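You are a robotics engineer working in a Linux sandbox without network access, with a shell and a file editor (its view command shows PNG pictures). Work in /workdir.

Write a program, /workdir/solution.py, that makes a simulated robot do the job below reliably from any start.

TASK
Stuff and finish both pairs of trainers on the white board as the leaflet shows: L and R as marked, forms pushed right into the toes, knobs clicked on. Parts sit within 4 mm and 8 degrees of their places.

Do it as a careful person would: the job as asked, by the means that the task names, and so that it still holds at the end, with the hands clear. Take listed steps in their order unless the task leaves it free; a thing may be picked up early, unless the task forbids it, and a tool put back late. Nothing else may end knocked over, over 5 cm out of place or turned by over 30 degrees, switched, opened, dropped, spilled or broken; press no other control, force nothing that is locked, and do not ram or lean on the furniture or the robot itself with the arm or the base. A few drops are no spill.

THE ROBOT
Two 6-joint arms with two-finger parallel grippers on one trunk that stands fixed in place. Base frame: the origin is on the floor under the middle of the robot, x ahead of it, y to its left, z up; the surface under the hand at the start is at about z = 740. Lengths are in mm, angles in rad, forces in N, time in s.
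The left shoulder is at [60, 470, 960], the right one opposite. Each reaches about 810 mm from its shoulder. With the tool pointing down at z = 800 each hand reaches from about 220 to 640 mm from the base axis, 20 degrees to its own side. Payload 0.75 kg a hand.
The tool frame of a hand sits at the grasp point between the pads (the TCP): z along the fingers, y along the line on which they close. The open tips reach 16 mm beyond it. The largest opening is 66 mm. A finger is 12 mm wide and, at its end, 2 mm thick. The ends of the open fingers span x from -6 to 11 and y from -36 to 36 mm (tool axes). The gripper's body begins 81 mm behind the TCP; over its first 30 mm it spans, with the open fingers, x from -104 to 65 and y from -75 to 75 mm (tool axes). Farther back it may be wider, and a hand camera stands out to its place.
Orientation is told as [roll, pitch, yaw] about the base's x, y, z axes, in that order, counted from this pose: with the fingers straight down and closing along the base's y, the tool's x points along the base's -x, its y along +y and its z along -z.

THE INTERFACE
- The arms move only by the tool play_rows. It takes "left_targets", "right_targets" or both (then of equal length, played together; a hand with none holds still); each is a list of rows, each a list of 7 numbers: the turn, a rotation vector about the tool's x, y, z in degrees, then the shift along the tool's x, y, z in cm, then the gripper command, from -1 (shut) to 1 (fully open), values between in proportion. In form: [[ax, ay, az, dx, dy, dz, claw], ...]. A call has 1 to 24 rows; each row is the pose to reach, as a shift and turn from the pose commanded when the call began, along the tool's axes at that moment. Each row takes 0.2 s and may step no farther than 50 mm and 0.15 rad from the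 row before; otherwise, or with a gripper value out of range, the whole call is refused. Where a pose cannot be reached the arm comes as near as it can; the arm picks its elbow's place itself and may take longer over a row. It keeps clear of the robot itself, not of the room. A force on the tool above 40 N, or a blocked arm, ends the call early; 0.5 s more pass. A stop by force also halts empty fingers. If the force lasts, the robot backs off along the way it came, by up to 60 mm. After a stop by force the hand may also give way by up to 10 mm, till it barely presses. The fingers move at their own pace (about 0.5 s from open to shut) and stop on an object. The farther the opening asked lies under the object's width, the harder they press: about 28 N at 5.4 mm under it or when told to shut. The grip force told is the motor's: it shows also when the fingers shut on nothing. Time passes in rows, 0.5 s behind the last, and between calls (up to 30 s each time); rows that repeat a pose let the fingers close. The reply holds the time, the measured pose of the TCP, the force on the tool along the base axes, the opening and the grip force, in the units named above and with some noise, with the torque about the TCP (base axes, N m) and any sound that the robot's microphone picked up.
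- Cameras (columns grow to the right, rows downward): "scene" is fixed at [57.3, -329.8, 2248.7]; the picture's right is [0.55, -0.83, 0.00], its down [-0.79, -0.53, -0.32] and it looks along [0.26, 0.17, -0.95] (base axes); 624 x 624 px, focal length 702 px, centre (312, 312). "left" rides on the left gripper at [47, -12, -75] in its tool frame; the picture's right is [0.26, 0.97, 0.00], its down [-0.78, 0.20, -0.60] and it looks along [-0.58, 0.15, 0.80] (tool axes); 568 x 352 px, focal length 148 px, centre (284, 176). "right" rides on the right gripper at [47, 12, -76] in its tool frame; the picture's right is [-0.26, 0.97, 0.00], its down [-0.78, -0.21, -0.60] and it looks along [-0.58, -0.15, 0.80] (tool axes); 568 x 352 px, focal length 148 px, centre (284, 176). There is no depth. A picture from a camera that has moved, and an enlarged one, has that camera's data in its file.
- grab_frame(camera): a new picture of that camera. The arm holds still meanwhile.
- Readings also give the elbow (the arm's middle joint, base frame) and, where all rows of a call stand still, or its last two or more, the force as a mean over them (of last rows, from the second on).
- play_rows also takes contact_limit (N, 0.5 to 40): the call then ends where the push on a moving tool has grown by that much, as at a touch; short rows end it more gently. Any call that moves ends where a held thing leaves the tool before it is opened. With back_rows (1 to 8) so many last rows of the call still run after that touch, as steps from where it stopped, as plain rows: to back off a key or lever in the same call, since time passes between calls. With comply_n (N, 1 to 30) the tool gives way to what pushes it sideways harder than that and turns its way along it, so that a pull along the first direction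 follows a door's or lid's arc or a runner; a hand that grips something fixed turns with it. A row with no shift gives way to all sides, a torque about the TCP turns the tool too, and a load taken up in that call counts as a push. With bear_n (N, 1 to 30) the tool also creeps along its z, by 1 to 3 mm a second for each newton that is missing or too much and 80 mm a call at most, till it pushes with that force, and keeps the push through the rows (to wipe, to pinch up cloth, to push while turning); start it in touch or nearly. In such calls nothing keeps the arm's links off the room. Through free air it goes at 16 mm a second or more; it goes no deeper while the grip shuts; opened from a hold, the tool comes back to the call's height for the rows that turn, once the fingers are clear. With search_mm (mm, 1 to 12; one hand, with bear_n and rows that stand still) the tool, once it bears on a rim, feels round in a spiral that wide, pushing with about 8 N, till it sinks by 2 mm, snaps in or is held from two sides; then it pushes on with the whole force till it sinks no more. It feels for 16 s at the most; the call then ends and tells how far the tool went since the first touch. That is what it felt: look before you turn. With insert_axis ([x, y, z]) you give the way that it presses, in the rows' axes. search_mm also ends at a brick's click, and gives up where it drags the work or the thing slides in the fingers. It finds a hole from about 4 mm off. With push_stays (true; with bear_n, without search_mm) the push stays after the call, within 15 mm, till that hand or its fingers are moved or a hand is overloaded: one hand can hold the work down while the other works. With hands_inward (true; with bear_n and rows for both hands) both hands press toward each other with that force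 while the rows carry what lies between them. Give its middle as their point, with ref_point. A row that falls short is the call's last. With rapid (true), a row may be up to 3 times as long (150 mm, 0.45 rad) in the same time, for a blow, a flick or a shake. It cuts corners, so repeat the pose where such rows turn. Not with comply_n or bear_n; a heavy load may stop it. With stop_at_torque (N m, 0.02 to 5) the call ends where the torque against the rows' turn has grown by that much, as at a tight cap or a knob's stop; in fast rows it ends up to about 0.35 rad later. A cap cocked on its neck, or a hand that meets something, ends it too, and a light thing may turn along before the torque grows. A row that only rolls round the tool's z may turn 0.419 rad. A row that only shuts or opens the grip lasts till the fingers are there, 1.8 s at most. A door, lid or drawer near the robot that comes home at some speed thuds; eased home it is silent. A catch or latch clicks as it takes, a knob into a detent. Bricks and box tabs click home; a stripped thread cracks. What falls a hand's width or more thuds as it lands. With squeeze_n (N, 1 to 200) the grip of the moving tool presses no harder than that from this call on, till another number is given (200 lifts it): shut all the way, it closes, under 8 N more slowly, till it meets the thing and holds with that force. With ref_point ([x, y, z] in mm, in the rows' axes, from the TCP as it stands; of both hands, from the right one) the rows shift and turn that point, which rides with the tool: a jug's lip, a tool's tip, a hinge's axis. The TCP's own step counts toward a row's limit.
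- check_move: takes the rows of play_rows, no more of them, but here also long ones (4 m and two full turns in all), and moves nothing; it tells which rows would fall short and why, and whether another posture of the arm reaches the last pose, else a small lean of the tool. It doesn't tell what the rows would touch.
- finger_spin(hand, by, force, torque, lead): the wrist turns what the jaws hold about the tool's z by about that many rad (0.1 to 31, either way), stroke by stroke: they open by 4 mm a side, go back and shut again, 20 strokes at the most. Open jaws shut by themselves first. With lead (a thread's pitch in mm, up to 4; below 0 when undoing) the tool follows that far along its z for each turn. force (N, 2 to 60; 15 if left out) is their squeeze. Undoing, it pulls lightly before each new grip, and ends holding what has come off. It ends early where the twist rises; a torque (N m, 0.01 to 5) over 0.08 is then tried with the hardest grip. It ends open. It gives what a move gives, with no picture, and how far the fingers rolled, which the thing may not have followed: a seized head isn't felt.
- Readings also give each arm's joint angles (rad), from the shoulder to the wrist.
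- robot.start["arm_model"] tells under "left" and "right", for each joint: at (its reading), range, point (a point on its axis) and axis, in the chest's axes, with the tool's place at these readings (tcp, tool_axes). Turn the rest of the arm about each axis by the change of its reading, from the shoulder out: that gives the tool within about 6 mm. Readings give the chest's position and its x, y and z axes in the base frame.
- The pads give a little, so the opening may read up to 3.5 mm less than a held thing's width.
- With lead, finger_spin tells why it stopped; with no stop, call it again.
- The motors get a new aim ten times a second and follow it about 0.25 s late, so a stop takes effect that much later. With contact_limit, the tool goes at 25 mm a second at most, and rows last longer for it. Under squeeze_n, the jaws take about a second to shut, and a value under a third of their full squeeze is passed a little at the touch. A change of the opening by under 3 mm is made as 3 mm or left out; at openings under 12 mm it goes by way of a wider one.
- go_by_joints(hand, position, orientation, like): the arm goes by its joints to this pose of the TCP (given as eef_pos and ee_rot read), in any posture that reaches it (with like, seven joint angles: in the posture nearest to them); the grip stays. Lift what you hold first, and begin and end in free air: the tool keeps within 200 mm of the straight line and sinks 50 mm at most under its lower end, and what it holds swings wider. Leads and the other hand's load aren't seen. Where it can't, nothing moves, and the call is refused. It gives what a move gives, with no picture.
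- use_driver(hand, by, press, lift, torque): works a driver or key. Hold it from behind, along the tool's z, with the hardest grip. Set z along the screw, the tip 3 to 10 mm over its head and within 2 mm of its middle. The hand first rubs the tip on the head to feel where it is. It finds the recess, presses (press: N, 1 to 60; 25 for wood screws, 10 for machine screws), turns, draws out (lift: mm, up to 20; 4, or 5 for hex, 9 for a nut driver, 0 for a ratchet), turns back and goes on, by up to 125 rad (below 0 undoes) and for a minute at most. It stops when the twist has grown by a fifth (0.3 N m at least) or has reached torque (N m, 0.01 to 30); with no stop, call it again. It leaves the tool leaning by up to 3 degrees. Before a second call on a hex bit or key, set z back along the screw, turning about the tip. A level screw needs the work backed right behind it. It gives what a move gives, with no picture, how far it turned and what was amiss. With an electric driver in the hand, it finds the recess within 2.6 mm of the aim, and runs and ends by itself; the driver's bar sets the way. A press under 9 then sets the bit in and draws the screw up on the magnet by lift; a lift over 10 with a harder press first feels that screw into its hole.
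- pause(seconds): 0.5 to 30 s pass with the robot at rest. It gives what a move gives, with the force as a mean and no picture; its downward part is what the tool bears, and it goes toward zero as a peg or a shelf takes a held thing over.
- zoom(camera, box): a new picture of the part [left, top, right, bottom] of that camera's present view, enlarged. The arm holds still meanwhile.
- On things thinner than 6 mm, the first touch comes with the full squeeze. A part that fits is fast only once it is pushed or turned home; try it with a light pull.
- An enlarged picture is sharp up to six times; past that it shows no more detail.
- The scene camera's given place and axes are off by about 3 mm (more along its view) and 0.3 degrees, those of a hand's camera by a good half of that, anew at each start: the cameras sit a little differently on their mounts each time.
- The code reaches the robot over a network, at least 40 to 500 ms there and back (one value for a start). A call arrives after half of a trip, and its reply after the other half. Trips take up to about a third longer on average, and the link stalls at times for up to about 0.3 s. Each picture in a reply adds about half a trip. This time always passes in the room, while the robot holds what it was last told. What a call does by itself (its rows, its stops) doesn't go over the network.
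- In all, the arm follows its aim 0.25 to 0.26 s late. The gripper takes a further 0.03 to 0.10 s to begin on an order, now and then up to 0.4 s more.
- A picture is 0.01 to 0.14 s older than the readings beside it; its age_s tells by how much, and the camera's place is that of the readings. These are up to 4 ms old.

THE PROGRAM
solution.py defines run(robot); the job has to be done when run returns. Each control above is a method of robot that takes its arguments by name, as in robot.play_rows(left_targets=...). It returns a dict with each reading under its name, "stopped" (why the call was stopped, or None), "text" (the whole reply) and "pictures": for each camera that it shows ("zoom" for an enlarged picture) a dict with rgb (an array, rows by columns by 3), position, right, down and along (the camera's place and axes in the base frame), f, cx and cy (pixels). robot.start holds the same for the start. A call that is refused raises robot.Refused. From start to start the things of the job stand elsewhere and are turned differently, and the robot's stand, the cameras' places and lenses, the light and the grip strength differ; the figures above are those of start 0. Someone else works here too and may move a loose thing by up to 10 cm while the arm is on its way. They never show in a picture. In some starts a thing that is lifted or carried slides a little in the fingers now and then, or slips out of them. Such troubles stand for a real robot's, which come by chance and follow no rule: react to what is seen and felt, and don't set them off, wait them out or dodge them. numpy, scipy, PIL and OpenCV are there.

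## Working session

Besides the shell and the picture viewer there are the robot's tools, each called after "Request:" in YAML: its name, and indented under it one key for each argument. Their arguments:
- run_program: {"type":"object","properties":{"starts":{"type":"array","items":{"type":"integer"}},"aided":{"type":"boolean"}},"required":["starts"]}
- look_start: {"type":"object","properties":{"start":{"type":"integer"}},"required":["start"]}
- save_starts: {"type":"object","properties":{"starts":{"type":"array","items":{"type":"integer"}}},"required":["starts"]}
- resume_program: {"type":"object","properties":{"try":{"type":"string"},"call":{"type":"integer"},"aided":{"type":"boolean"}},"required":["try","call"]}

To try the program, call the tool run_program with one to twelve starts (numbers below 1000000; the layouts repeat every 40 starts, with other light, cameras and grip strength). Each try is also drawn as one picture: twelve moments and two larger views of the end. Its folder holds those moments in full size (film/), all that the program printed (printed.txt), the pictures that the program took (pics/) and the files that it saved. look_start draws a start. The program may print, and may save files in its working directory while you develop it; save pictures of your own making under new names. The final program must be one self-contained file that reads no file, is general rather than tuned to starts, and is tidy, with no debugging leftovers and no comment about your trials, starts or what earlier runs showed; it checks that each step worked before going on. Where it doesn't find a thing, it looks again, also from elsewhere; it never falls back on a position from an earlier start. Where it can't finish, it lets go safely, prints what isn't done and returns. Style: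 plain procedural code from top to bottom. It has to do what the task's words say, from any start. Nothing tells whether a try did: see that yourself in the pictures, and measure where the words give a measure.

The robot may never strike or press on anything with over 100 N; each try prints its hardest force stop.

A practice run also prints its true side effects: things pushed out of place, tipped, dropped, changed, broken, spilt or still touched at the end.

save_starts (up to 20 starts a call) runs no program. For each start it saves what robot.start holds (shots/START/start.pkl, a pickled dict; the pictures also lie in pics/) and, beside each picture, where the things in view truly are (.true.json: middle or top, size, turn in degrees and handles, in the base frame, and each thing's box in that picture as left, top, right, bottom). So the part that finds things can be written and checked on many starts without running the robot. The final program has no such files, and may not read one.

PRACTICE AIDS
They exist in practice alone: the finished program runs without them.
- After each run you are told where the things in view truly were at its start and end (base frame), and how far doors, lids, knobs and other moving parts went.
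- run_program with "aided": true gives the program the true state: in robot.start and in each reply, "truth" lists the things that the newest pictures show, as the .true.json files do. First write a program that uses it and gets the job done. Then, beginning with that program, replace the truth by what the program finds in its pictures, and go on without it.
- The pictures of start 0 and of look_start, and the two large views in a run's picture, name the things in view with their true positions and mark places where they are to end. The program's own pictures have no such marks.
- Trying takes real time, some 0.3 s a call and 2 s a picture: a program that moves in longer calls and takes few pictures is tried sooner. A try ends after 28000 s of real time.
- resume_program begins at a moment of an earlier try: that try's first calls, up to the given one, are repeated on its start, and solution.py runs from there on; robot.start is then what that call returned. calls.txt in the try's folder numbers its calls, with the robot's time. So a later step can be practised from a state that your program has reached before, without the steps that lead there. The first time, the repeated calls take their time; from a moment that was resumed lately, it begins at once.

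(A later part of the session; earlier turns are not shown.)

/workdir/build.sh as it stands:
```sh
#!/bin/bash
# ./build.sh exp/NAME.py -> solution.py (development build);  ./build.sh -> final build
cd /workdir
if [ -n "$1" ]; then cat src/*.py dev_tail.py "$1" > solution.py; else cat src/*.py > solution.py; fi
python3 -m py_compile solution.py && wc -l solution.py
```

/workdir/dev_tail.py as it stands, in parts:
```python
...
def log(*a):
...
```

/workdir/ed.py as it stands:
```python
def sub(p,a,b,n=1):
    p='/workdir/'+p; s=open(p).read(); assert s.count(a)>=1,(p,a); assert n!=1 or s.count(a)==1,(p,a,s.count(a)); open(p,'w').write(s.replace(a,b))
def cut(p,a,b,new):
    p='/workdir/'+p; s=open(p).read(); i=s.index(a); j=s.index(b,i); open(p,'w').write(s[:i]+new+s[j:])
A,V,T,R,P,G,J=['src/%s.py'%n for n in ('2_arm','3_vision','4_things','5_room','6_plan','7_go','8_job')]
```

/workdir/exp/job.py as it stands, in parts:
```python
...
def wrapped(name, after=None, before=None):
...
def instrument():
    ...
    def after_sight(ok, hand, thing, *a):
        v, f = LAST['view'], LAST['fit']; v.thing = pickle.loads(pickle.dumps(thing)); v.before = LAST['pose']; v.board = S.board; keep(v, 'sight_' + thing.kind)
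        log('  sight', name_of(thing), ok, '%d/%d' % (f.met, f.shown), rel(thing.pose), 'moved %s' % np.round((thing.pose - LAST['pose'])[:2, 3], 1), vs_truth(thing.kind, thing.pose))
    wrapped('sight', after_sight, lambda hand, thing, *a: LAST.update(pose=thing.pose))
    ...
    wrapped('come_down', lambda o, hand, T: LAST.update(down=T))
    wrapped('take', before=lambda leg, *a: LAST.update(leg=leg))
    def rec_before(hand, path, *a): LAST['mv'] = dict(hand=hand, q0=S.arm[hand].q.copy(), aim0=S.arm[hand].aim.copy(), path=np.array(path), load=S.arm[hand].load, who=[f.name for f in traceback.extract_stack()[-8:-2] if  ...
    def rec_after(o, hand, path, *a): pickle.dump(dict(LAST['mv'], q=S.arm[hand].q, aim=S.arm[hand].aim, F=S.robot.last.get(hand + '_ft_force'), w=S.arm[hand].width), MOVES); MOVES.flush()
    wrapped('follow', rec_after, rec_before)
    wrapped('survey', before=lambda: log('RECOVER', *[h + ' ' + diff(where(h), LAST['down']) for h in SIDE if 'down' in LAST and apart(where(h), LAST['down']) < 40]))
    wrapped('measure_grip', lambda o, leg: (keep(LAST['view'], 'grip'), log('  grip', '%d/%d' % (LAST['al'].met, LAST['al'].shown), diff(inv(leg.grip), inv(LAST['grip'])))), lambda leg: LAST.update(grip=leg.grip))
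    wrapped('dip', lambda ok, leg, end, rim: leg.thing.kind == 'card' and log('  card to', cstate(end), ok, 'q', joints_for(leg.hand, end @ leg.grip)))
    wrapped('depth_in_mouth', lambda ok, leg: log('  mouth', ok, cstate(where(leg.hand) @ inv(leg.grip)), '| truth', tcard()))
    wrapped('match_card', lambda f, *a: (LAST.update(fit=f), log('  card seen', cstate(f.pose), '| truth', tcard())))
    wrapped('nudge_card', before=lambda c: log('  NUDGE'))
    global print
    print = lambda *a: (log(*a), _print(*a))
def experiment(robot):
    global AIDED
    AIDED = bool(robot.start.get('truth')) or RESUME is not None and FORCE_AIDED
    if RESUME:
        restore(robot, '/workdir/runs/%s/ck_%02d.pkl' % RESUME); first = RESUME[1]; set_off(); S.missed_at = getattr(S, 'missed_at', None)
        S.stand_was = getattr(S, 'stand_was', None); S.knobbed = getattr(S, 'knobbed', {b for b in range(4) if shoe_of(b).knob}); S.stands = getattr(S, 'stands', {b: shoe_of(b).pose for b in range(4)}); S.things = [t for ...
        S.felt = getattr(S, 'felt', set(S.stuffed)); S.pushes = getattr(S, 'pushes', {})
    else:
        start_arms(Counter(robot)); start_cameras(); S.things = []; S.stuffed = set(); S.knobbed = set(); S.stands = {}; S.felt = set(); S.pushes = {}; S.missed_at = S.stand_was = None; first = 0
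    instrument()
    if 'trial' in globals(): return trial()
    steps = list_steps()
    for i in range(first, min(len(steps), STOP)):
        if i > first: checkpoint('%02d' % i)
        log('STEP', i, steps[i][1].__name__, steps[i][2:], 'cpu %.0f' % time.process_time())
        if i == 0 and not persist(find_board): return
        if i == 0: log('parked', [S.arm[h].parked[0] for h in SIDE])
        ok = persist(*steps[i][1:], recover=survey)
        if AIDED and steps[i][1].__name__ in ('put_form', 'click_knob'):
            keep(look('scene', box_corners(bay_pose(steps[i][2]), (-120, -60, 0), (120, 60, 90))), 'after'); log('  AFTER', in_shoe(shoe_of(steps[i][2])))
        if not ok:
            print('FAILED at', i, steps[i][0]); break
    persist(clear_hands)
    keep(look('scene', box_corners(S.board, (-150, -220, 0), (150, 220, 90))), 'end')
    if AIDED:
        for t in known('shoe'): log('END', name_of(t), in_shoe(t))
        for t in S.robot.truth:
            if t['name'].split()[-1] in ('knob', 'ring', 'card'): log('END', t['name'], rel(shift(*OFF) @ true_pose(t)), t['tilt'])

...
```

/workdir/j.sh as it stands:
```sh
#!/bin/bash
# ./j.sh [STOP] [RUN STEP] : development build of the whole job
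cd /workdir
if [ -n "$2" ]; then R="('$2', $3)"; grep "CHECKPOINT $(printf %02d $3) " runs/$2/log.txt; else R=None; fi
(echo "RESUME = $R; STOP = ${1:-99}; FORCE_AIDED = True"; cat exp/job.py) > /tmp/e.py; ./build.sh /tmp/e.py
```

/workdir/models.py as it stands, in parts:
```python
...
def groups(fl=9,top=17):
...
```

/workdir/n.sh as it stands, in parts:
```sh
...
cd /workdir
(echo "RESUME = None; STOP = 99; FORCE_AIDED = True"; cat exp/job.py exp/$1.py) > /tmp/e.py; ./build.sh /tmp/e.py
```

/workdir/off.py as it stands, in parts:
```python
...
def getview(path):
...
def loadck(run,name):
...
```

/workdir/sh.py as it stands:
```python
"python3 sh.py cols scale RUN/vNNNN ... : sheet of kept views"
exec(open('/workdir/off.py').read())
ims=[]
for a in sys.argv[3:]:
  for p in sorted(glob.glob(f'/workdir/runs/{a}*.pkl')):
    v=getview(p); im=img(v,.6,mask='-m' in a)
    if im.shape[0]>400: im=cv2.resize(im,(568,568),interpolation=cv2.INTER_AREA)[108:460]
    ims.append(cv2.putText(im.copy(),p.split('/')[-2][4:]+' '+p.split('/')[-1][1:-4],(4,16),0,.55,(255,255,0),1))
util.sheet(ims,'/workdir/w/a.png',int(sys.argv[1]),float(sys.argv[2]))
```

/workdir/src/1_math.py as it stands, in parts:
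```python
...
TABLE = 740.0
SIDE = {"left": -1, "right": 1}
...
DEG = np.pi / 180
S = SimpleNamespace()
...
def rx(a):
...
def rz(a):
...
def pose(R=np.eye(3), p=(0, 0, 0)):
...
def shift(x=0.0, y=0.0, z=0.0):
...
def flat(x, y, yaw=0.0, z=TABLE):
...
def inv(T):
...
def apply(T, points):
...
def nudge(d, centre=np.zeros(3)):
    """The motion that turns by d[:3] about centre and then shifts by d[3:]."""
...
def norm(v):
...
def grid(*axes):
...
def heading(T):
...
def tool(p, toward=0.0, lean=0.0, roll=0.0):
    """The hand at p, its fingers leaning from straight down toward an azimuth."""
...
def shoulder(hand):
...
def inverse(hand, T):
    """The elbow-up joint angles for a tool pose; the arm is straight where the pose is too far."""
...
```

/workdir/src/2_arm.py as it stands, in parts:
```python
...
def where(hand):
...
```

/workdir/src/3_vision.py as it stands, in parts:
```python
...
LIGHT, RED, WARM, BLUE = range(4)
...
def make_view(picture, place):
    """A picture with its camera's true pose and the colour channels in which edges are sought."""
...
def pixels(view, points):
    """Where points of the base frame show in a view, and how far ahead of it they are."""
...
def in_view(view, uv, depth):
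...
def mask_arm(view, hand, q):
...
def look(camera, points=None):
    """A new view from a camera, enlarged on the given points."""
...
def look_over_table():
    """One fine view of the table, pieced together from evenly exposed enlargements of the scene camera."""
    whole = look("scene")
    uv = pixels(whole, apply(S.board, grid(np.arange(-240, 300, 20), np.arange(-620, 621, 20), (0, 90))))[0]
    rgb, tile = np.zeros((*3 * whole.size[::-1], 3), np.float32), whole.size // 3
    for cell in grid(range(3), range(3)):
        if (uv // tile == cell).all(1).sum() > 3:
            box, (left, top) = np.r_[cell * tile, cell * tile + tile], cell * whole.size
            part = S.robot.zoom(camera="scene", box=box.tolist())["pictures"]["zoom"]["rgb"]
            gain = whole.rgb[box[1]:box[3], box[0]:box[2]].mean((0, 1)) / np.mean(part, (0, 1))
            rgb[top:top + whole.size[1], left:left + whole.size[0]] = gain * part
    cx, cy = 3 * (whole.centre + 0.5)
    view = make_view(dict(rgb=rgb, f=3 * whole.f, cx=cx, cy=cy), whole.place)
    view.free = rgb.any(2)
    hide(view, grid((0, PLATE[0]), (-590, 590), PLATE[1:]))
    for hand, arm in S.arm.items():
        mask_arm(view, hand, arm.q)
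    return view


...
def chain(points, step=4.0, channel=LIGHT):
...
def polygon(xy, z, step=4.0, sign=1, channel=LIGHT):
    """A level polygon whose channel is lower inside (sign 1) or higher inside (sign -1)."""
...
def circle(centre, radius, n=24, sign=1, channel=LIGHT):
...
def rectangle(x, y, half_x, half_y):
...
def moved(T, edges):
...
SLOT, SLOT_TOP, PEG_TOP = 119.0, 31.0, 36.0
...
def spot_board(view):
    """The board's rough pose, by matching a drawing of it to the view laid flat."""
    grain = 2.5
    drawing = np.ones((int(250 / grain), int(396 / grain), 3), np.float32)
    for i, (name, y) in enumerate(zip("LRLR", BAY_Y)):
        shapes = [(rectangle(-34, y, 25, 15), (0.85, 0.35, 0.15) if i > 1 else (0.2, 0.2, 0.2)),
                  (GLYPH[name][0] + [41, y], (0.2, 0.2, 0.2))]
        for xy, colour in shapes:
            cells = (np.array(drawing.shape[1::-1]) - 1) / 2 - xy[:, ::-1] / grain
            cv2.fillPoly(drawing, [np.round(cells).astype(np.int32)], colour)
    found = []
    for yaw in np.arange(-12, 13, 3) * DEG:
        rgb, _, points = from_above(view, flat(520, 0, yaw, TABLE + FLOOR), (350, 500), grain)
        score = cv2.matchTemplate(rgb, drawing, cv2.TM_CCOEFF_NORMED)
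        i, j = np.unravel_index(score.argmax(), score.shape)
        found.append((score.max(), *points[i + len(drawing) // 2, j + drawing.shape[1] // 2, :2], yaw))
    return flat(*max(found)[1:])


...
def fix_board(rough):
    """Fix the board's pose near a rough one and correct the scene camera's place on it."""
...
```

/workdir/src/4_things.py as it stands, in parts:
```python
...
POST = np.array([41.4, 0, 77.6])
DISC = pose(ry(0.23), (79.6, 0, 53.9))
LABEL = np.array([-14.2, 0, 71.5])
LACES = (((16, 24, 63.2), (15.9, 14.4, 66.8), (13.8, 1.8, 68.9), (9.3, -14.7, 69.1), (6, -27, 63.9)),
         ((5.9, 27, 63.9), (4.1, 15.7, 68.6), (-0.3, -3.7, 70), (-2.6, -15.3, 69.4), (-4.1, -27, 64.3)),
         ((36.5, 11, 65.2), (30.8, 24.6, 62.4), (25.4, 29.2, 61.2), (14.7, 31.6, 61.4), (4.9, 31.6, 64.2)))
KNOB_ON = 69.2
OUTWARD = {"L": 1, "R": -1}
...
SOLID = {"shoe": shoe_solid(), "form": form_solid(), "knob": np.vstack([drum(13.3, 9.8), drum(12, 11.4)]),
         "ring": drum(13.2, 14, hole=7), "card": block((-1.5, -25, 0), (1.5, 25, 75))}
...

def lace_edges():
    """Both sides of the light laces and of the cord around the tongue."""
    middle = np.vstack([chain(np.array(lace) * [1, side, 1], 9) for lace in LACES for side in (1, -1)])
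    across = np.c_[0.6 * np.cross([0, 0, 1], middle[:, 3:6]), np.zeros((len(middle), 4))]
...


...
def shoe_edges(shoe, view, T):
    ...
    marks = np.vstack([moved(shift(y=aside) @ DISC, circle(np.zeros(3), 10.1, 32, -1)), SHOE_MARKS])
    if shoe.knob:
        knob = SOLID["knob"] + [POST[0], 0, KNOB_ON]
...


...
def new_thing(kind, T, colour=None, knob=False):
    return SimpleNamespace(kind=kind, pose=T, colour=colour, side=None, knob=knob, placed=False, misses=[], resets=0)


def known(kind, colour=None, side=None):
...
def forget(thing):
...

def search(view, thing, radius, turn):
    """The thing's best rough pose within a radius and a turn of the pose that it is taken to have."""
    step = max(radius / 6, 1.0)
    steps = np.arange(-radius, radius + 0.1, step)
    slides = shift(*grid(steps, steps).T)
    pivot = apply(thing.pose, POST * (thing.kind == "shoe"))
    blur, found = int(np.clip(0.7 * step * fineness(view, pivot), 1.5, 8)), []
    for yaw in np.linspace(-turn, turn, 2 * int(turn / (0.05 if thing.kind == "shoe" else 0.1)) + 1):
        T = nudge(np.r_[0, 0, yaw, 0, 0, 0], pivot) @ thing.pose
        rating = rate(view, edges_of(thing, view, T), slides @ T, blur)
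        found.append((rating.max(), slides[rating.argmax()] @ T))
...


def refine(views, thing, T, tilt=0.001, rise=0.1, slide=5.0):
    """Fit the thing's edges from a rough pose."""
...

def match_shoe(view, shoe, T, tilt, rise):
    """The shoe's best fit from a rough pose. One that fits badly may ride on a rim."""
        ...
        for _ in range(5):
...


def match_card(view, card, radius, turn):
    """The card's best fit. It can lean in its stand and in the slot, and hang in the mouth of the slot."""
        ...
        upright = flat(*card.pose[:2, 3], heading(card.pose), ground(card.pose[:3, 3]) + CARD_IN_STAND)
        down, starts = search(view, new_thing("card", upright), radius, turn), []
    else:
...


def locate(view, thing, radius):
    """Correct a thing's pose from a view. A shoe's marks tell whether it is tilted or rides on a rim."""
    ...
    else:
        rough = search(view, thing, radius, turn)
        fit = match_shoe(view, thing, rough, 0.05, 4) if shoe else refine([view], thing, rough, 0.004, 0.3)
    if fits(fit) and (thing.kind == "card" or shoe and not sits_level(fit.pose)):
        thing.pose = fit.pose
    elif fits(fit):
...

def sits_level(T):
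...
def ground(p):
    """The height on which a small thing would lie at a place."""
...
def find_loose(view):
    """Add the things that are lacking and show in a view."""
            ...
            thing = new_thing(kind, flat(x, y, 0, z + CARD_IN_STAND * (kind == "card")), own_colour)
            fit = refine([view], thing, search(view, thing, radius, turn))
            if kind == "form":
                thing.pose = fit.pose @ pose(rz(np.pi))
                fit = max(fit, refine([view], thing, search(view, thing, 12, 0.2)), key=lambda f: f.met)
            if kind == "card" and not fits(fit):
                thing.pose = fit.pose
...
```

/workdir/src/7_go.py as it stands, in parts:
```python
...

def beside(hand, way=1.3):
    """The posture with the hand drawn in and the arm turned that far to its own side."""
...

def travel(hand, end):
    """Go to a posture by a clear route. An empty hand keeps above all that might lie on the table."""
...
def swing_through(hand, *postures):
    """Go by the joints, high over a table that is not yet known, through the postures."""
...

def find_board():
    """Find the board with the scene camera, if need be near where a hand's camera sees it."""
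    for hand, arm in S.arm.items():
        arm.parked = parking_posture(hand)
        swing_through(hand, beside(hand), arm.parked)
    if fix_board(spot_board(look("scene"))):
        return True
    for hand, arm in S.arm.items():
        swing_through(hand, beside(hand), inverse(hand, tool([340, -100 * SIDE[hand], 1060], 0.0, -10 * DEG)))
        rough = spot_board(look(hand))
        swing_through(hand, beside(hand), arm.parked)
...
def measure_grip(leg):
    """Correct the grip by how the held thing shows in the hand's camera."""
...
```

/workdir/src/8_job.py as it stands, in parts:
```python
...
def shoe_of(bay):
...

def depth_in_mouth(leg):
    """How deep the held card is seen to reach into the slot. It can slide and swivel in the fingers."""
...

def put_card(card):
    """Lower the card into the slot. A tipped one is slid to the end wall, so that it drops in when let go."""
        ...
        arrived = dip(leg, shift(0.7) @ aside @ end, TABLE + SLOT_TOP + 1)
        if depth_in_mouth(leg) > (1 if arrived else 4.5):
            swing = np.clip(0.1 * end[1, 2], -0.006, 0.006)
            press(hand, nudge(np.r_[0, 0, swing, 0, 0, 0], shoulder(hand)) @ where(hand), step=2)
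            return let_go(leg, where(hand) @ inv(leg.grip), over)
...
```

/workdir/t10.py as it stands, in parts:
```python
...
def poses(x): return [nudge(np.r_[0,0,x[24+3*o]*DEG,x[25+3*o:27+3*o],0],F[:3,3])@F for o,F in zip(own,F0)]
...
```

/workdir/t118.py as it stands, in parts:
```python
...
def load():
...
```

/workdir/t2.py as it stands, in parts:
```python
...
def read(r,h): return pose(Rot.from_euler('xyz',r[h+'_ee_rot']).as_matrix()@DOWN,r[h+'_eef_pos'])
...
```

```bash
cd /workdir; grep -n -A200 "STEP 7 " runs/082_start343/log.txt | grep -v "fingers [0-9]" | cut -c1-260 | head -50; echo; grep -A100 "STEP 42" runs/082_start366/log.txt | cut -c1-220 | head -40
```

```text
74:[255] STEP 7 put_form (0,) cpu 15
75-[255]  leg form cost 4.5 left 2 to (-10.6 151.8 82.5 @-4.3) 
76-[259]   sight form True 29/38 (-152.0 390.5 0.0 @38.0) moved [ 0.9 -0. ] 
77-[267]   held width 53.8 q [0.72 0.83 0.85 0.12 1.41 0.73] 
78-[268]   sight black L shoe True 70/89 (4.1 150.2 8.0 @0.3) moved [-0.3 -0. ] 
79-[273]   let go dp [-0.9 -0.8 -0.6] dr [-0.1  0.3  0.1] 53.6
80-[275] CHECKPOINT 08 call 275 clock 434.2
81-[275] STEP 8 drag_form (0,) cpu 19
83-[278]   sight black L shoe True 79/91 (7.4 148.9 8.0 @1.5) moved [ 3.2 -1.4] 
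84-[283]   sight black L shoe True 60/79 (-7.7 154.5 17.2 @-3.1) moved [-15.    5.6] 
85-[283] Trouble: a pose is out of the left arm's reach
86-[283] RECOVER
87-[292] survey True (-533.7 85.6 -740.0 @0.1)  off [0. 0. 0.]
88-[292]  leg black L shoe cost 3.9 left 238 to (3.3 150.0 8.0 @0.0) 
89-[296]   sight black L shoe False 42/106 (-7.7 154.5 17.2 @-3.1) moved [0. 0.] 
90-[296] Trouble: the black L shoe is not where it was
91-[296] RECOVER
92-[308] lookout [503.81  43.62 740.  ] True
93-[308] lookout [623.81  43.43 740.  ] False
94-[312] lookout [503.6  -86.38 740.  ] True
95-[312] lookout [623.6  -86.57 740.  ] False
96-[315] lookout [504.02 173.62 740.  ] True
97-[317] lookout [624.02 173.43 740.  ] True
98-[319] lookout [363.81  43.85 740.  ] True
99-[321] lookout [364.02 173.85 740.  ] True
100-[324] lookout [ 503.39 -216.38  740.  ] True
101-[326] lookout [363.6  -86.15 740.  ] True
102-[328] lookout [ 623.39 -216.57  740.  ] True
103-[331] lookout [504.23 303.62 740.  ] True
104-[333] lookout [624.23 303.43 740.  ] True
105-[335] lookout [364.23 303.85 740.  ] True
106-[338] lookout [ 363.39 -216.15  740.  ] True
107-[341] lookout [504.43 433.62 740.  ] True
108-[343] lookout [624.43 433.43 740.  ] True
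109-[345] lookout [364.44 433.85 740.  ] True
110-[348] lookout [ 623.18 -346.57  740.  ] True
111-[350] lookout [ 503.18 -346.38  740.  ] True
112-[352] lookout [ 363.18 -346.15  740.  ] True
113-[354] lookout [ 502.97 -476.38  740.  ] True
114-[356] lookout [ 362.97 -476.15  740.  ] True
115-[358] lookout [ 622.97 -476.57  740.  ] True
116-[360] lookout [ 502.76 -606.38  740.  ] True
117-[362] lookout [ 622.76 -606.57  740.  ] True
118-[364] lookout [ 362.76 -606.15  740.  ] True
119-[364] survey False (-533.7 85.6 -740.0 @0.1) black_R_shoe(1.8 50.8 8.0 @-0.9) orange_L_shoe(1.6 -49.9 8.0 @1.1) orange_R_shoe(2.2 -150.4 8.0 @-0.1) card(-171.8 -176.2 5.0 @-83.7) form(-113.7 508.0 -0.0 @165.9) form(-102.3 -420.0 -0.0 @97.8) form(-181.7 -27
120-[364] Trouble: the black L shoe is not to be seen
121-[364] RECOVER
122-[374] lookout [503.81  43.62 740.  ] True
123-[374] lookout [623.81  43.43 740.  ] False
124-[377] lookout [503.6  -86.38 740.  ] True

[1107] STEP 42 ease_stand ('card',) cpu 60
[1107]  leg card cost 27.4 right 2 to (-186.0 -123.8 5.0 @-66.7) 
[1110]   card seen [-185.7 -159.9   42.7] tip 0.3 back -0.1 yaw -89.6 | truth unseen
[1110]   sight card True 31/43 (-185.7 -160.1 5.2 @-89.6) moved [ 0.3 -0.3] 
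[1117]   held width 13.3 q [0.8  0.69 1.37 0.03 1.11 0.45] 
[1121]   let go dp [0.2 0.1 0.5] dr [-0.2  0.1  0.2] 13.3
[1124]   card seen [-185.6 -124.1   42.9] tip 0.4 back -0.4 yaw -67.2 | truth unseen
[1124]   sight card True 29/43 (-185.9 -124.3 5.4 @-67.2) moved [ 0.1 -0.5] 
[1124] CHECKPOINT 43 call 1124 clock 1727.6
[1124] STEP 43 slot_card () cpu 62
[1124]  leg card cost 24.4 left 17 to (119.8 -0.6 32.3 @4.2) 
[1130]   card seen [-185.6 -124.4   42. ] tip -0.3 back -0.1 yaw -67.2 | truth unseen
[1130]   sight card True 38/43 (-185.7 -124.2 4.5 @-67.2) moved [0.2 0.1] 
[1141]   held width 50.0 q [ 0.66  1.19  0.53 -0.42  0.45  0.99] 
[1142]   grip 49/54 dp [-0.3 -1.6  0.9] dr [ 0.2 -0.9 -2. ]
[1149]   card to [109.    8.   66.3] tip 13.3 back 18.0 yaw 4.5 True q [ 0.68  1.22  0.56 -0.6   0.42  1.1 ]
[1150]   grip 34/39 dp [-1.2 -0.2  0.8] dr [-0.1 -1.5 -0.3]
[1150]   mouth 5.705063356998764 [108.9   6.5  66.2] tip 13.6 back 19.6 yaw 5.0 | truth unseen
[1151]   let go dp [0. 0. 0.] dr [0. 0. 0.] 50.0
[1156]   card seen [109.4   5.4  64.7] tip 11.5 back 16.4 yaw 0.5 | truth unseen
[1156]   sight card True 40/46 (120.0 -2.1 29.6 @0.5) moved [-2.3  0.2] 
[1156]   NUDGE
[1163]   card seen [120.8   5.9  59.6] tip 14.2 back 3.3 yaw 0.5 | truth unseen
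[1163]   sight card True 39/44 (123.0 -3.2 23.3 @0.5) moved [ 2.9 -1.2] 
[1163] Trouble: no grip and no way are free
[1163] RECOVER
[1173] survey True (-585.3 -16.9 -740.0 @-0.0)  off [0. 0. 0.]
[1176]   card seen [120.9   5.5  59.3] tip 14.1 back 1.1 yaw 0.2 | truth unseen
[1176]   sight card True 37/44 (121.6 -3.7 22.9 @0.2) moved [-1.4 -0.4] 
[1176] Trouble: no grip and no way are free
[1176] RECOVER
[1186] survey True (-585.3 -16.9 -740.0 @-0.0)  off [0. 0. 0.]
[1189]   card seen [120.9   5.7  59.1] tip 14.1 back 0.3 yaw 0.1 | truth unseen
[1189]   sight card True 37/43 (121.1 -3.4 22.7 @0.1) moved [-0.5  0.2] 
[1189] Trouble: no grip and no way are free
[1189] RECOVER
[1199] survey True (-585.3 -16.9 -740.0 @-0.0)  off [0. 0. 0.]
[1202]   card seen [120.7   5.7  59.2] tip 14.0 back 0.5 yaw 0.8 | truth unseen
[1202]   sight card True 36/43 (121.0 -3.4 22.8 @0.8) moved [-0.1  0. ] 
[1202] Trouble: no grip and no way are free
```

```bash
cd /workdir; ls runs/082_start343/v02[6-9]* runs/082_start343/v03[01]*; python3 sh.py 3 0.9 082_start343/v0268 082_start343/v0278 082_start343/v0283 082_start343/v0296 082_start343/v0308 082_start343/v0315; sed -n 274,286p runs/082_start343/calls.txt | cut -c1-160
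```

```text
runs/082_start343/v0268_sight_shoe.pkl
runs/082_start343/v0278_sight_shoe.pkl
runs/082_start343/v0283_sight_shoe.pkl
runs/082_start343/v0292_table.pkl
runs/082_start343/v0296_sight_shoe.pkl
runs/082_start343/v0305_table.pkl
runs/082_start343/v0308_lookout.pkl
runs/082_start343/v0312_lookout.pkl
runs/082_start343/v0315_lookout.pkl
runs/082_start343/v0317_lookout.pkl
runs/082_start343/v0319_lookout.pkl
274 431.6 s play_rows
275 434.2 s play_rows
276 439.7 s play_rows
277 440.7 s play_rows
278 440.7 s zoom
279 443.1 s play_rows
280 445.7 s play_rows
281 447.1 s play_rows
282 448.2 s play_rows
283 448.3 s zoom
284 453.8 s play_rows
285 457.6 s play_rows
286 457.6 s grab_frame
```

View /workdir/w/a.png

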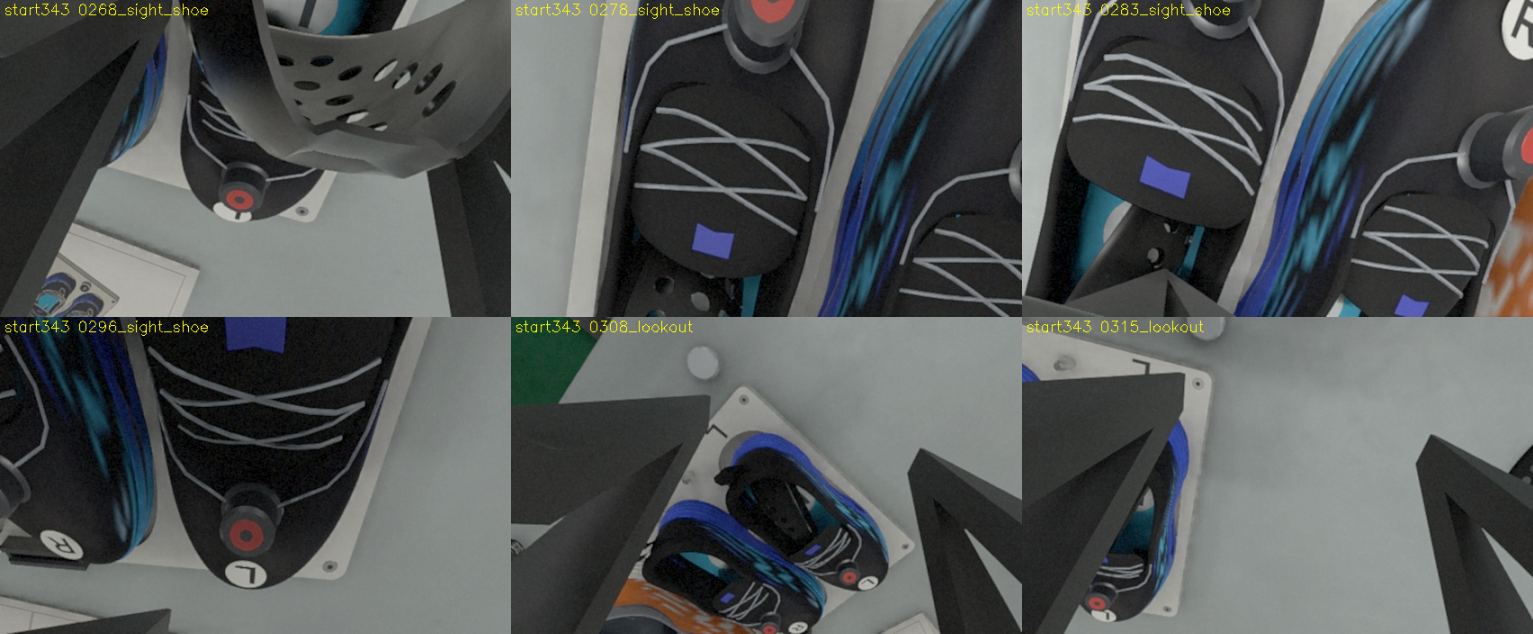

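```bash
cd /workdir; cat > t126.py <<'E'
import glob,re,pickle,numpy as np
np.set_printoptions(precision=1,suppress=True)
for f in sorted(glob.glob('runs/07[89]_*/log.txt')+glob.glob('runs/08*/log.txt')):
    L=open(f).read().split('\n'); 
    k=[i for i,l in enumerate(L) if ' mouth ' in l]
    if not k: continue
    i=k[-1]; m=re.search(r'\[(\d+)\]\s+mouth (\S+) \[(.*?)\] tip (\S+) back (\S+) yaw (\S+)',L[i])
    if abs(float(m[4]))<5: continue
    mv=[];F=open(f[:-7]+'moves.pkl','rb')
    try:
        while 1: mv.append(pickle.load(F))
    except EOFError: pass
    s=[x for x in mv if x['call']==int(m[1])]
    sw='%s %.1f/%.1f'%(s[0]['hand'][0],(s[0]['q'][0]-s[0]['q0'][0])*790,(s[0]['path'][-1][0]-s[0]['q0'][0])*790) if s else ''
    after=[re.search(r'\[(.{10,25}?)\] tip (\S+) back (\S+)',l[8:]).groups() for l in L[i:] if 'card seen' in l][:2]
    print(f[5:-8].replace('_start','.'),'d %.1f'%float(m[2]),'y',m[3].split()[1],'tip',m[4],'back',m[5],'yaw',m[6],'|',sw,'|',' ; '.join('y %s z %s t %s b %s'%(*a[0].split()[1:],a[1],a[2]) for a in after))
E
python3 t126.py
```

```text
  File "/workdir/t126.py", line 16, in <module>
    print(f[5:-8].replace('_start','.'),'d %.1f'%float(m[2]),'y',m[3].split()[1],'tip',m[4],'back',m[5],'yaw',m[6],'|',sw,'|',' ; '.join('y %s z %s t %s b %s'%(*a[0].split()[1:],a[1],a[2]) for a in after))
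                                                 ~~~~~^^^^^^
ValueError: could not convert string to float: 'True'
```

```bash
cd /workdir; python3 sh.py 3 0.9 082_start366/v1150 082_start366/v1156 082_start366/v1163
```

```text
(no output)
```

View /workdir/w/a.png

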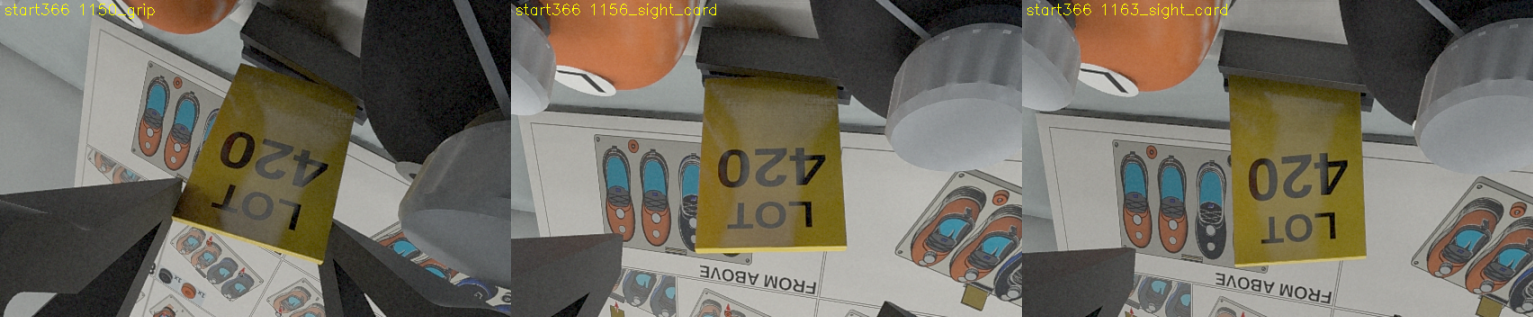

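```bash
cd /workdir; sed -i "s/'d %.1f'%float(m\[2\])/'d',m[2][:4]/" t126.py; python3 t126.py
```

```text
078.212 d True y 5.5 tip 6.8 back 6.1 yaw 0.4 | l -1.5/-4.8 | y -0.1 z 53.3 t -0.6 b 0.7
078.214 d True y 10.2 tip 15.2 back 13.1 yaw 2.8 | l -1.5/-4.7 | y -0.6 z 54.3 t 0.4 b 1.4
078.215 d True y 4.9 tip 6.2 back 1.3 yaw 0.5 | l -0.4/-4.8 | y -0.3 z 53.5 t 0.4 b 1.1
079.243 d 4.91 y -4. tip -9.9 back 5.7 yaw -0.4 | r -3.2/-4.8 | y -0.6 z 54. t 0.1 b 0.9
079.246 d 8.20 y 9.9 tip 14.6 back 16.0 yaw 3.9 | l -1.4/-4.7 | y -0.2 z 54.5 t -0.0 b 1.7
079.256 d 7.43 y 10.8 tip 15.5 back 12.1 yaw 4.0 | l -1.9/-4.7 | y 0.2 z 54.2 t 0.1 b -3.8
080.21 d 10.3 y 4.5 tip 6.9 back 4.8 yaw -0.6 | l -2.5/-4.8 | y -0.3 z 53.3 t 0.3 b 1.0
080.298 d 8.52 y -6.1 tip -12.2 back 8.1 yaw -0.6 | r -2.5/-4.7 | y 0.5 z 54.2 t -0.1 b 0.1
081.323 d 12.0 y -8.4 tip -13.4 back 4.9 yaw -1.6 | r 0.7/-4.7 | y -0.5 z 54.7 t -0.0 b 1.0
081.326 d 6.49 y 9. tip 15.0 back 14.9 yaw 4.6 | l -1.1/-4.7 | y -0.6 z 54.7 t 0.0 b 1.9
081.332 d 14.0 y 5. tip 6.1 back 0.9 yaw -0.3 | l -1.5/-4.8 | y 0.4 z 53.1 t -0.4 b 4.0
081.334 d 6.40 y 9.1 tip 12.9 back 17.4 yaw 3.7 | l -0.3/-4.8 | y -0.3 z 54. t -0.2 b 3.4
081.336 d 6.48 y 10.9 tip 15.2 back 8.7 yaw 1.9 | l -1.1/-4.7 | y 1.6 z 54.1 t 0.4 b -3.2
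081.338 d 8.36 y -8.4 tip -15.4 back 8.7 yaw -1.8 | r -1.6/-4.7 | y 1. z 54.3 t 0.2 b -0.7
082.336 d 8.88 y 8. tip 13.3 back 13.7 yaw 3.2 | l -2.9/-4.7 | y -0.3 z 54.1 t 0.0 b -0.0
082.363 d 11.4 y -6.5 tip -9.5 back 6.8 yaw -1.7 | r -1.4/-4.8 | y -0.9 z 54.4 t 0.2 b -0.6
082.366 d 5.70 y 6.5 tip 13.6 back 19.6 yaw 5.0 | l -1.4/-4.7 | y 5.4 z 64.7 t 11.5 b 16.4 ; y 5.9 z 59.6 t 14.2 b 3.3
082.374 d 7.08 y 9.7 tip 13.5 back 15.8 yaw 3.1 | l -0.7/-4.7 | y -0.4 z 54.1 t 0.3 b 1.5
082.378 d 9.32 y -7.6 tip -13.3 back 9.9 yaw -1.7 | r -2.0/-4.6 | y -0.8 z 54.2 t -0.5 b -1.4
082.380 d 10.1 y 3. tip 6.6 back 3.6 yaw 0.5 | l -1.7/-4.7 | y -0.6 z 54.8 t 2.1 b 9.1 ; y -0.3 z 53.5 t -0.4 b -0.9
```

```bash
cd /workdir; python3 - <<'E'
exec(open('/workdir/ed.py').read())
cut(G,'def beside(hand, way=1.3):','def travel','''def beside(hand, way=1.3, out=260):
    """The posture with the arm turned that far to its own side and the hand that far out."""
    return inverse(hand, flat(*shoulder(hand)[:2], -way * SIDE[hand], 1020) @ tool((out, 0, 0)))


def parking_postures(hand):
    """Postures beside the table, first those that are near and hide little of it from the scene camera."""
    table, found = grid(np.arange(320, 700, 20), np.arange(-400, 401, 20), [TABLE]), []
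    for way, out, cost in ((1.3, 260, 0), (1.9, 260, 0.12), (1.3, 520, 0.17), (1.9, 520, 0.2), (2.4, 520, 0.25)):
        view, q = make_view(S.robot.start["pictures"]["scene"], S.scene_place), beside(hand, way, out)
        mask_arm(view, hand, q)
        found.append((cost - in_view(view, *pixels(view, table)).mean(), q))
    return [q for _, q in sorted(found, key=lambda f: f[0])]


''')
cut(G,'def find_board():','''    for hand, arm in S.arm.items():
        swing_through(hand, beside(hand), inverse''','''def find_board():
    """Find the board with the scene camera; if need be with the arms elsewhere, or near where a hand's camera sees it."""
    postures = {hand: parking_postures(hand) for hand in SIDE}
    for i in range(3):
        for hand, arm in S.arm.items():
            arm.parked = postures[hand][i]
            swing_through(hand, beside(hand), arm.parked)
        if fix_board(spot_board(look("scene"))):
            return True
''')
sub(G,'''    for hand, arm in S.arm.items():
        swing_through(hand, beside(hand), inverse(hand, tool([340, -100 * SIDE[hand], 1060], 0.0, -10 * DEG)))
        rough = spot_board(look(hand))
''','''    for hand, arm in S.arm.items():
        swing_through(hand, beside(hand), inverse(hand, tool([340, -100 * SIDE[hand], 1060], 0.0, -10 * DEG)))
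        rough, arm.parked = spot_board(look(hand)), postures[hand][0]
''')
cut(J,'def depth_in_mouth(leg):','def put_card','''def foot_in_mouth(leg, side):
    """How deep the held card is seen to reach into the slot, and its gap to the end wall on one side.

    It can slide and swivel in the fingers.
    """
    measure_grip(leg)
    points = apply(inv(S.board) @ where(leg.hand) @ inv(leg.grip), SOLID["card"])
    foot = points[points[:, 2] < SLOT_TOP - 1]
    if not len(foot) or abs(foot[:, 0].mean() - SLOT) > 4.5:
        return 0.0, 0.0
    return SLOT_TOP - foot[:, 2].min(), np.clip(26 - np.max(side * foot[:, 1]), 0, 4)


''')
sub(J,'''        if depth_in_mouth(leg) > (1 if arrived else 4.5):
            swing = np.clip(0.1 * end[1, 2], -0.006, 0.006)
''','''        depth, gap = foot_in_mouth(leg, np.sign(end[1, 2]))
        if depth > (1 if arrived else 4.5):
            swing = np.clip(16 * end[1, 2], -1, 1) * (4.7 + gap) / norm(end[:2, 3] - shoulder(hand)[:2])
''')
sub('exp/job.py',"wrapped('depth_in_mouth', lambda ok, leg: log('  mouth', ok,","wrapped('foot_in_mouth', lambda ok, leg, s: log('  mouth', '%.1f,%.1f' % ok,")
# tongue
sub(T,'KNOB_ON = 69.2','HINGE = np.array([22.0, 0, 63])\nKNOB_ON = 69.2')
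cut(T,'def lace_edges():','    if shoe.knob:','''def lace_edges(laces):
    """Both sides of light laces and of their mirror images."""
    middle = np.vstack([chain(np.array(lace) * [1, side, 1], 9) for lace in laces for side in (1, -1)])
    across = np.c_[0.6 * np.cross([0, 0, 1], middle[:, 3:6]), np.zeros((len(middle), 4))]
    return np.vstack([middle + across, (middle - across) * [1, 1, 1, -1, -1, -1, 1]])


CORD = lace_edges(LACES[2:])
TONGUE = np.vstack([lace_edges(LACES[:2]), polygon(rectangle(*LABEL[:2], 3.25, 6), LABEL[2], 2, -1, BLUE)])


def shoe_edges(shoe, view, T):
    aside = {"L": -1.6, "R": 1.6}.get(shoe.side, 0)
    marks = np.vstack([moved(shift(y=aside) @ DISC, circle(np.zeros(3), 10.1, 32, -1)), CORD,
                       moved(nudge(np.r_[0, shoe.lift, 0, 0, 0, 0], HINGE), TONGUE)])
''')
sub(T,'knob=knob, placed=False, misses=[], resets=0)','knob=knob, lift=0.0, placed=False,\n                           misses=[], resets=0)')
cut(T,'def match_shoe(','def match_card','''def match_shoe(view, shoe, radius, turn, tilt, rise):
    """The shoe's best fit near its pose. One that fits badly may ride on a rim, or a loose form may lift its tongue."""
    shoe.lift = 0.0
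    first = refine([view], shoe, search(view, shoe, radius, turn), tilt, rise)
    found = [(first.met, first, 0.0)]
    for roll in (0, -7, 7) if 0.25 < first.share < 0.7 else ():
        T = first.pose @ shift(*POST) @ pose(rx(roll * DEG)) @ shift(*-POST)
        for _ in range(5):
            fit = refine([view], shoe, T, 0.15, 8)
            found.append((fit.met * (0.85 if roll else 1), fit, 0.0))
            T = fit.pose
    if S.stuffed - S.pushes.keys() and not (first.share > 0.75 and sits_level(first.pose)):
        upright = flat(*shoe.pose[:2, 3], heading(shoe.pose), ground(shoe.pose[:3, 3]))
        for shoe.lift in np.arange(4, 45, 4) * DEG:
            fit = refine([view], shoe, search(view, shoe, radius, turn, upright), 0.01, 1)
            found.append((fit.met, fit, shoe.lift))
    _, fit, shoe.lift = max(found, key=lambda f: f[0])
    return fit


''')
sub(T,'''def search(view, thing, radius, turn):
    """The thing's best rough pose within a radius and a turn of the pose that it is taken to have."""
''','''def search(view, thing, start, radius, turn):
    """The thing's best rough pose within a radius and a turn of a start."""
''')
sub(T,'''    pivot = apply(thing.pose, POST * (thing.kind == "shoe"))
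    blur''','''    pivot = apply(start, POST * (thing.kind == "shoe"))
    blur''')
sub(T,'pivot) @ thing.pose\n        rating','pivot) @ start\n        rating')
sub(T,'search(view, shoe, radius, turn), tilt, rise)','search(view, shoe, shoe.pose, radius, turn), tilt, rise)')
sub(T,'search(view, shoe, radius, turn, upright)','search(view, shoe, upright, radius, turn)')
sub(T,'search(view, new_thing("card", upright), radius, turn)','search(view, card, upright, radius, turn)')
sub(T,'''    else:
        rough = search(view, thing, radius, turn)
        fit = match_shoe(view, thing, rough, 0.05, 4) if shoe else refine([view], thing, rough, 0.004, 0.3)
''','''    elif shoe:
        fit = match_shoe(view, thing, radius, turn, 0.05, 4)
    else:
        fit = refine([view], thing, search(view, thing, thing.pose, radius, turn), 0.004, 0.3)
''')
sub(T,'''        found = []
        for k in peaks[np.argsort(-marks[peaks])[:3]]:
            shoe = new_thing("shoe", poses[k], knob=knob)
            found.append(match_shoe(view, shoe, search(view, shoe, *((12, 0.25) if knob else (3, 0.1))), 0.01, 1))
        fit = max(found, key=lambda fit: fit.met)
''','''        shoes = [new_thing("shoe", poses[k], knob=knob) for k in peaks[np.argsort(-marks[peaks])[:3]]]
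        found = [(match_shoe(view, shoe, *((12, 0.25) if knob else (3, 0.1)), 0.01, 1), shoe) for shoe in shoes]
        fit, shoe = max(found, key=lambda f: f[0].met)
''')
sub(T,'''            fit = refine([view], thing, search(view, thing, radius, turn))
            if kind == "form":
                thing.pose = fit.pose @ pose(rz(np.pi))
                fit = max(fit, refine([view], thing, search(view, thing, 12, 0.2)), key=lambda f: f.met)
''','''            fit = refine([view], thing, search(view, thing, thing.pose, radius, turn))
            if kind == "form":
                turned = search(view, thing, fit.pose @ pose(rz(np.pi)), 12, 0.2)
                fit = max(fit, refine([view], thing, turned), key=lambda f: f.met)
''')
sub('exp/job.py',"S.felt = getattr(S, 'felt', set(S.stuffed));","[setattr(t, 'lift', getattr(t, 'lift', 0.0)) for t in S.things]; S.felt = getattr(S, 'felt', set(S.stuffed));")
sub('exp/job.py',"rel(thing.pose), 'moved","rel(thing.pose), 'LIFT %.0f' % (thing.lift / DEG) if thing.lift else '', 'moved")
E
grep -n "search(\|SHOE_MARKS\|match_shoe" src/*.py exp/job.py | cut -c1-170; grep -n "def loadck" -A14 off.py
cat > t127.py <<'E'
exec(open('/workdir/off.py').read())
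import time
loadck('082_start343',8)
def rel(T):
    D = inv(S.board) @ T
    return '(%.1f %.1f %.1f @%.1f)' % (*D[:3, 3], heading(D) / DEG)
for t in S.things: t.lift=0.0
for n in ('0268','0278','0283','0296'):
    v=getview('runs/082_start343/v%s_sight_shoe.pkl'%n); t=v.thing; t.pose=v.before; t.lift=0.; t0=time.time()
    ok=locate(v,t,7) or locate(v,t,18); print(n,ok,rel(v.before),rel(t.pose),t.lift/DEG,refine([v],t,t.pose).share,time.time()-t0)
forget(shoe_of(0))
for n in ('0305_table','0308_lookout','0315_lookout','0317_lookout'):
    v=getview('runs/082_start343/v%s.pkl'%n); t0=time.time(); find_loose(v); k=known('shoe','black','L'); print(n,k and (rel(k[0].pose),k[0].lift/DEG),time.time()-t0)
    if k: forget(k[0])
E
python3 t127.py
```

```text
src/4_things.py:191:def search(view, thing, start, radius, turn):
src/4_things.py:219:def match_shoe(view, shoe, radius, turn, tilt, rise):
src/4_things.py:222:    first = refine([view], shoe, search(view, shoe, shoe.pose, radius, turn), tilt, rise)
src/4_things.py:233:            fit = refine([view], shoe, search(view, shoe, upright, radius, turn), 0.01, 1)
src/4_things.py:243:        down, starts = search(view, card, upright, radius, turn), []
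src/4_things.py:256:        fit = match_shoe(view, thing, radius, turn, 0.05, 4)
src/4_things.py:258:        fit = refine([view], thing, search(view, thing, thing.pose, radius, turn), 0.004, 0.3)
src/4_things.py:355:        found = [(match_shoe(view, shoe, *((12, 0.25) if knob else (3, 0.1)), 0.01, 1), shoe) for shoe in shoes]
src/4_things.py:401:            fit = refine([view], thing, search(view, thing, thing.pose, radius, turn))
src/4_things.py:403:                turned = search(view, thing, fit.pose @ pose(rz(np.pi)), 12, 0.2)
26:def loadck(run,name):
27-    n,d=pickle.load(open(f'/workdir/runs/{run}/ck_{name}.pkl','rb'));vars(S).update(d);return nTraceback (most recent call last):
  File "/workdir/t127.py", line 3, in <module>
    loadck('082_start343',8)
    ~~~~~~^^^^^^^^^^^^^^^^^^
  File "<string>", line 27, in loadck
FileNotFoundError: [Errno 2] No such file or directory: '/workdir/runs/082_start343/ck_8.pkl'
```

```bash
cd /workdir; sed -i "s/loadck('082_start343',8)/loadck('082_start343','08')/" t127.py; python3 t127.py
```

```text
0268 True (4.5 150.3 8.0 @0.5) (4.0 150.4 8.0 @0.1) 4.0 0.7666666666666667 0.2865455150604248
0278 True (4.1 150.2 8.0 @0.3) (7.4 148.9 8.0 @1.5) 0.0 0.8461538461538461 0.042507171630859375
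0283 True (7.4 148.9 8.0 @1.5) (10.8 153.9 8.0 @-3.0) 20.0 0.8831168831168831 0.39354825019836426
0296 True (-7.7 154.5 17.2 @-3.1) (11.2 153.6 8.0 @-3.1) 20.0 0.7593984962406015 1.2172613143920898
0305_table ('(10.9 153.1 8.0 @-3.3)', np.float64(20.0)) 4.748436212539673
0308_lookout [] 0.8511471748352051
0315_lookout [] 0.1059877872467041
0317_lookout [] 0.10455965995788574
```

```bash
cd /workdir; ./j.sh 12 082_start343 8; sed -i 's/FORCE_AIDED = True/FORCE_AIDED = False/' solution.py
```

```text
[275] CHECKPOINT 08 call 275 clock 434.2
2410 solution.py
```

Request:
resume_program:
  try: "082_start343"
  call: 275

```text
start 343: the program ran to its end; ended at 873 s after 306 calls; force stops 0; side effects: none; picture: runs/083_start343/film.png
truly, at the start (base frame, mm): small black trainer middle [557.0, -346.0, 787.0], turned -100.0 degrees; small shoe form middle [424.0, 423.0, 756.0], turned 76.0 degrees; small black trainer middle [639.0, 389.0, 787.0], turned 20.0 degrees; small shoe form middle [384.0, 306.0, 756.0], turned -53.0 degrees; small orange trainer middle [555.0, 179.0, 787.0], turned -81.0 degrees; small shoe form middle [356.0, -363.0, 756.0], turned 3.0 degrees; small orange trainer middle [608.0, -567.0, 787.0], turned 138.0 degrees; small shoe form middle [435.0, -506.0, 756.0], turned 8.0 degrees; black size ring middle [335.0, -207.0, 747.0], turned -73.0 degrees; orange size ring middle [384.0, -132.0, 747.0], turned -109.0 degrees; yellow lot card middle [365.0, -261.0, 782.0], turned 7.0 degrees; lacing knob middle [374.0, 104.0, 746.0], turned -58.0 degrees; lacing knob middle [369.0, 40.0, 746.0], turned -79.0 degrees; lacing knob middle [373.0, -20.0, 746.0], turned -101.0 degrees; lacing knob middle [388.0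, -187.0, 746.0], turned 51.0 degrees; small black left trainer tongue middle [559.0, -346.0, 805.0], turned to 0.0 degrees (shut -40.0, open 75.0)
truly, at the end (base frame, mm): small black trainer middle [539.0, 65.0, 795.0], turned -90.0 degrees; small shoe form middle [424.0, 423.0, 756.0], turned 76.0 degrees; small black trainer middle [538.0, -36.0, 795.0], turned -93.0 degrees; small shoe form middle [543.0, 61.0, 778.0], turned 88.0 degrees; small orange trainer middle [539.0, -136.0, 795.0], turned -89.0 degrees; small shoe form middle [356.0, -363.0, 756.0], turned 3.0 degrees; small orange trainer middle [539.0, -235.0, 795.0], turned -90.0 degrees; small shoe form middle [435.0, -506.0, 756.0], turned 8.0 degrees; black size ring middle [335.0, -207.0, 747.0], turned -73.0 degrees; orange size ring middle [384.0, -132.0, 747.0], turned -109.0 degrees; yellow lot card middle [365.0, -261.0, 782.0], turned 7.0 degrees; lacing knob middle [374.0, 104.0, 746.0], turned -58.0 degrees; lacing knob middle [369.0, 40.0, 746.0], turned -79.0 degrees; lacing knob middle [373.0, -20.0, 746.0], turned -101.0 degrees; lacing knob middle [388.0, -187.0, 746.0], turned 51.0 degrees
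truly, parts that move: small black left trainer tongue turns from -40 (shut) to 75 (open) degrees: 0 at the start, -0.6 to 65.4 on the way, 1.8 at the end; small orange left trainer tongue turns from -40 (shut) to 75 (open) degrees: 0 at the start, -1.2 to 0.5 on the way, 0 at the end; small orange right trainer tongue turns from -40 (shut) to 75 (open) degrees: 0 at the start, 0 to 0.2 on the way, 0.2 at the end; small black right trainer tongue turns from -40 (shut) to 75 (open) degrees: 0 at the start, 0 to 0.4 on the way, 0.3 at the end
```

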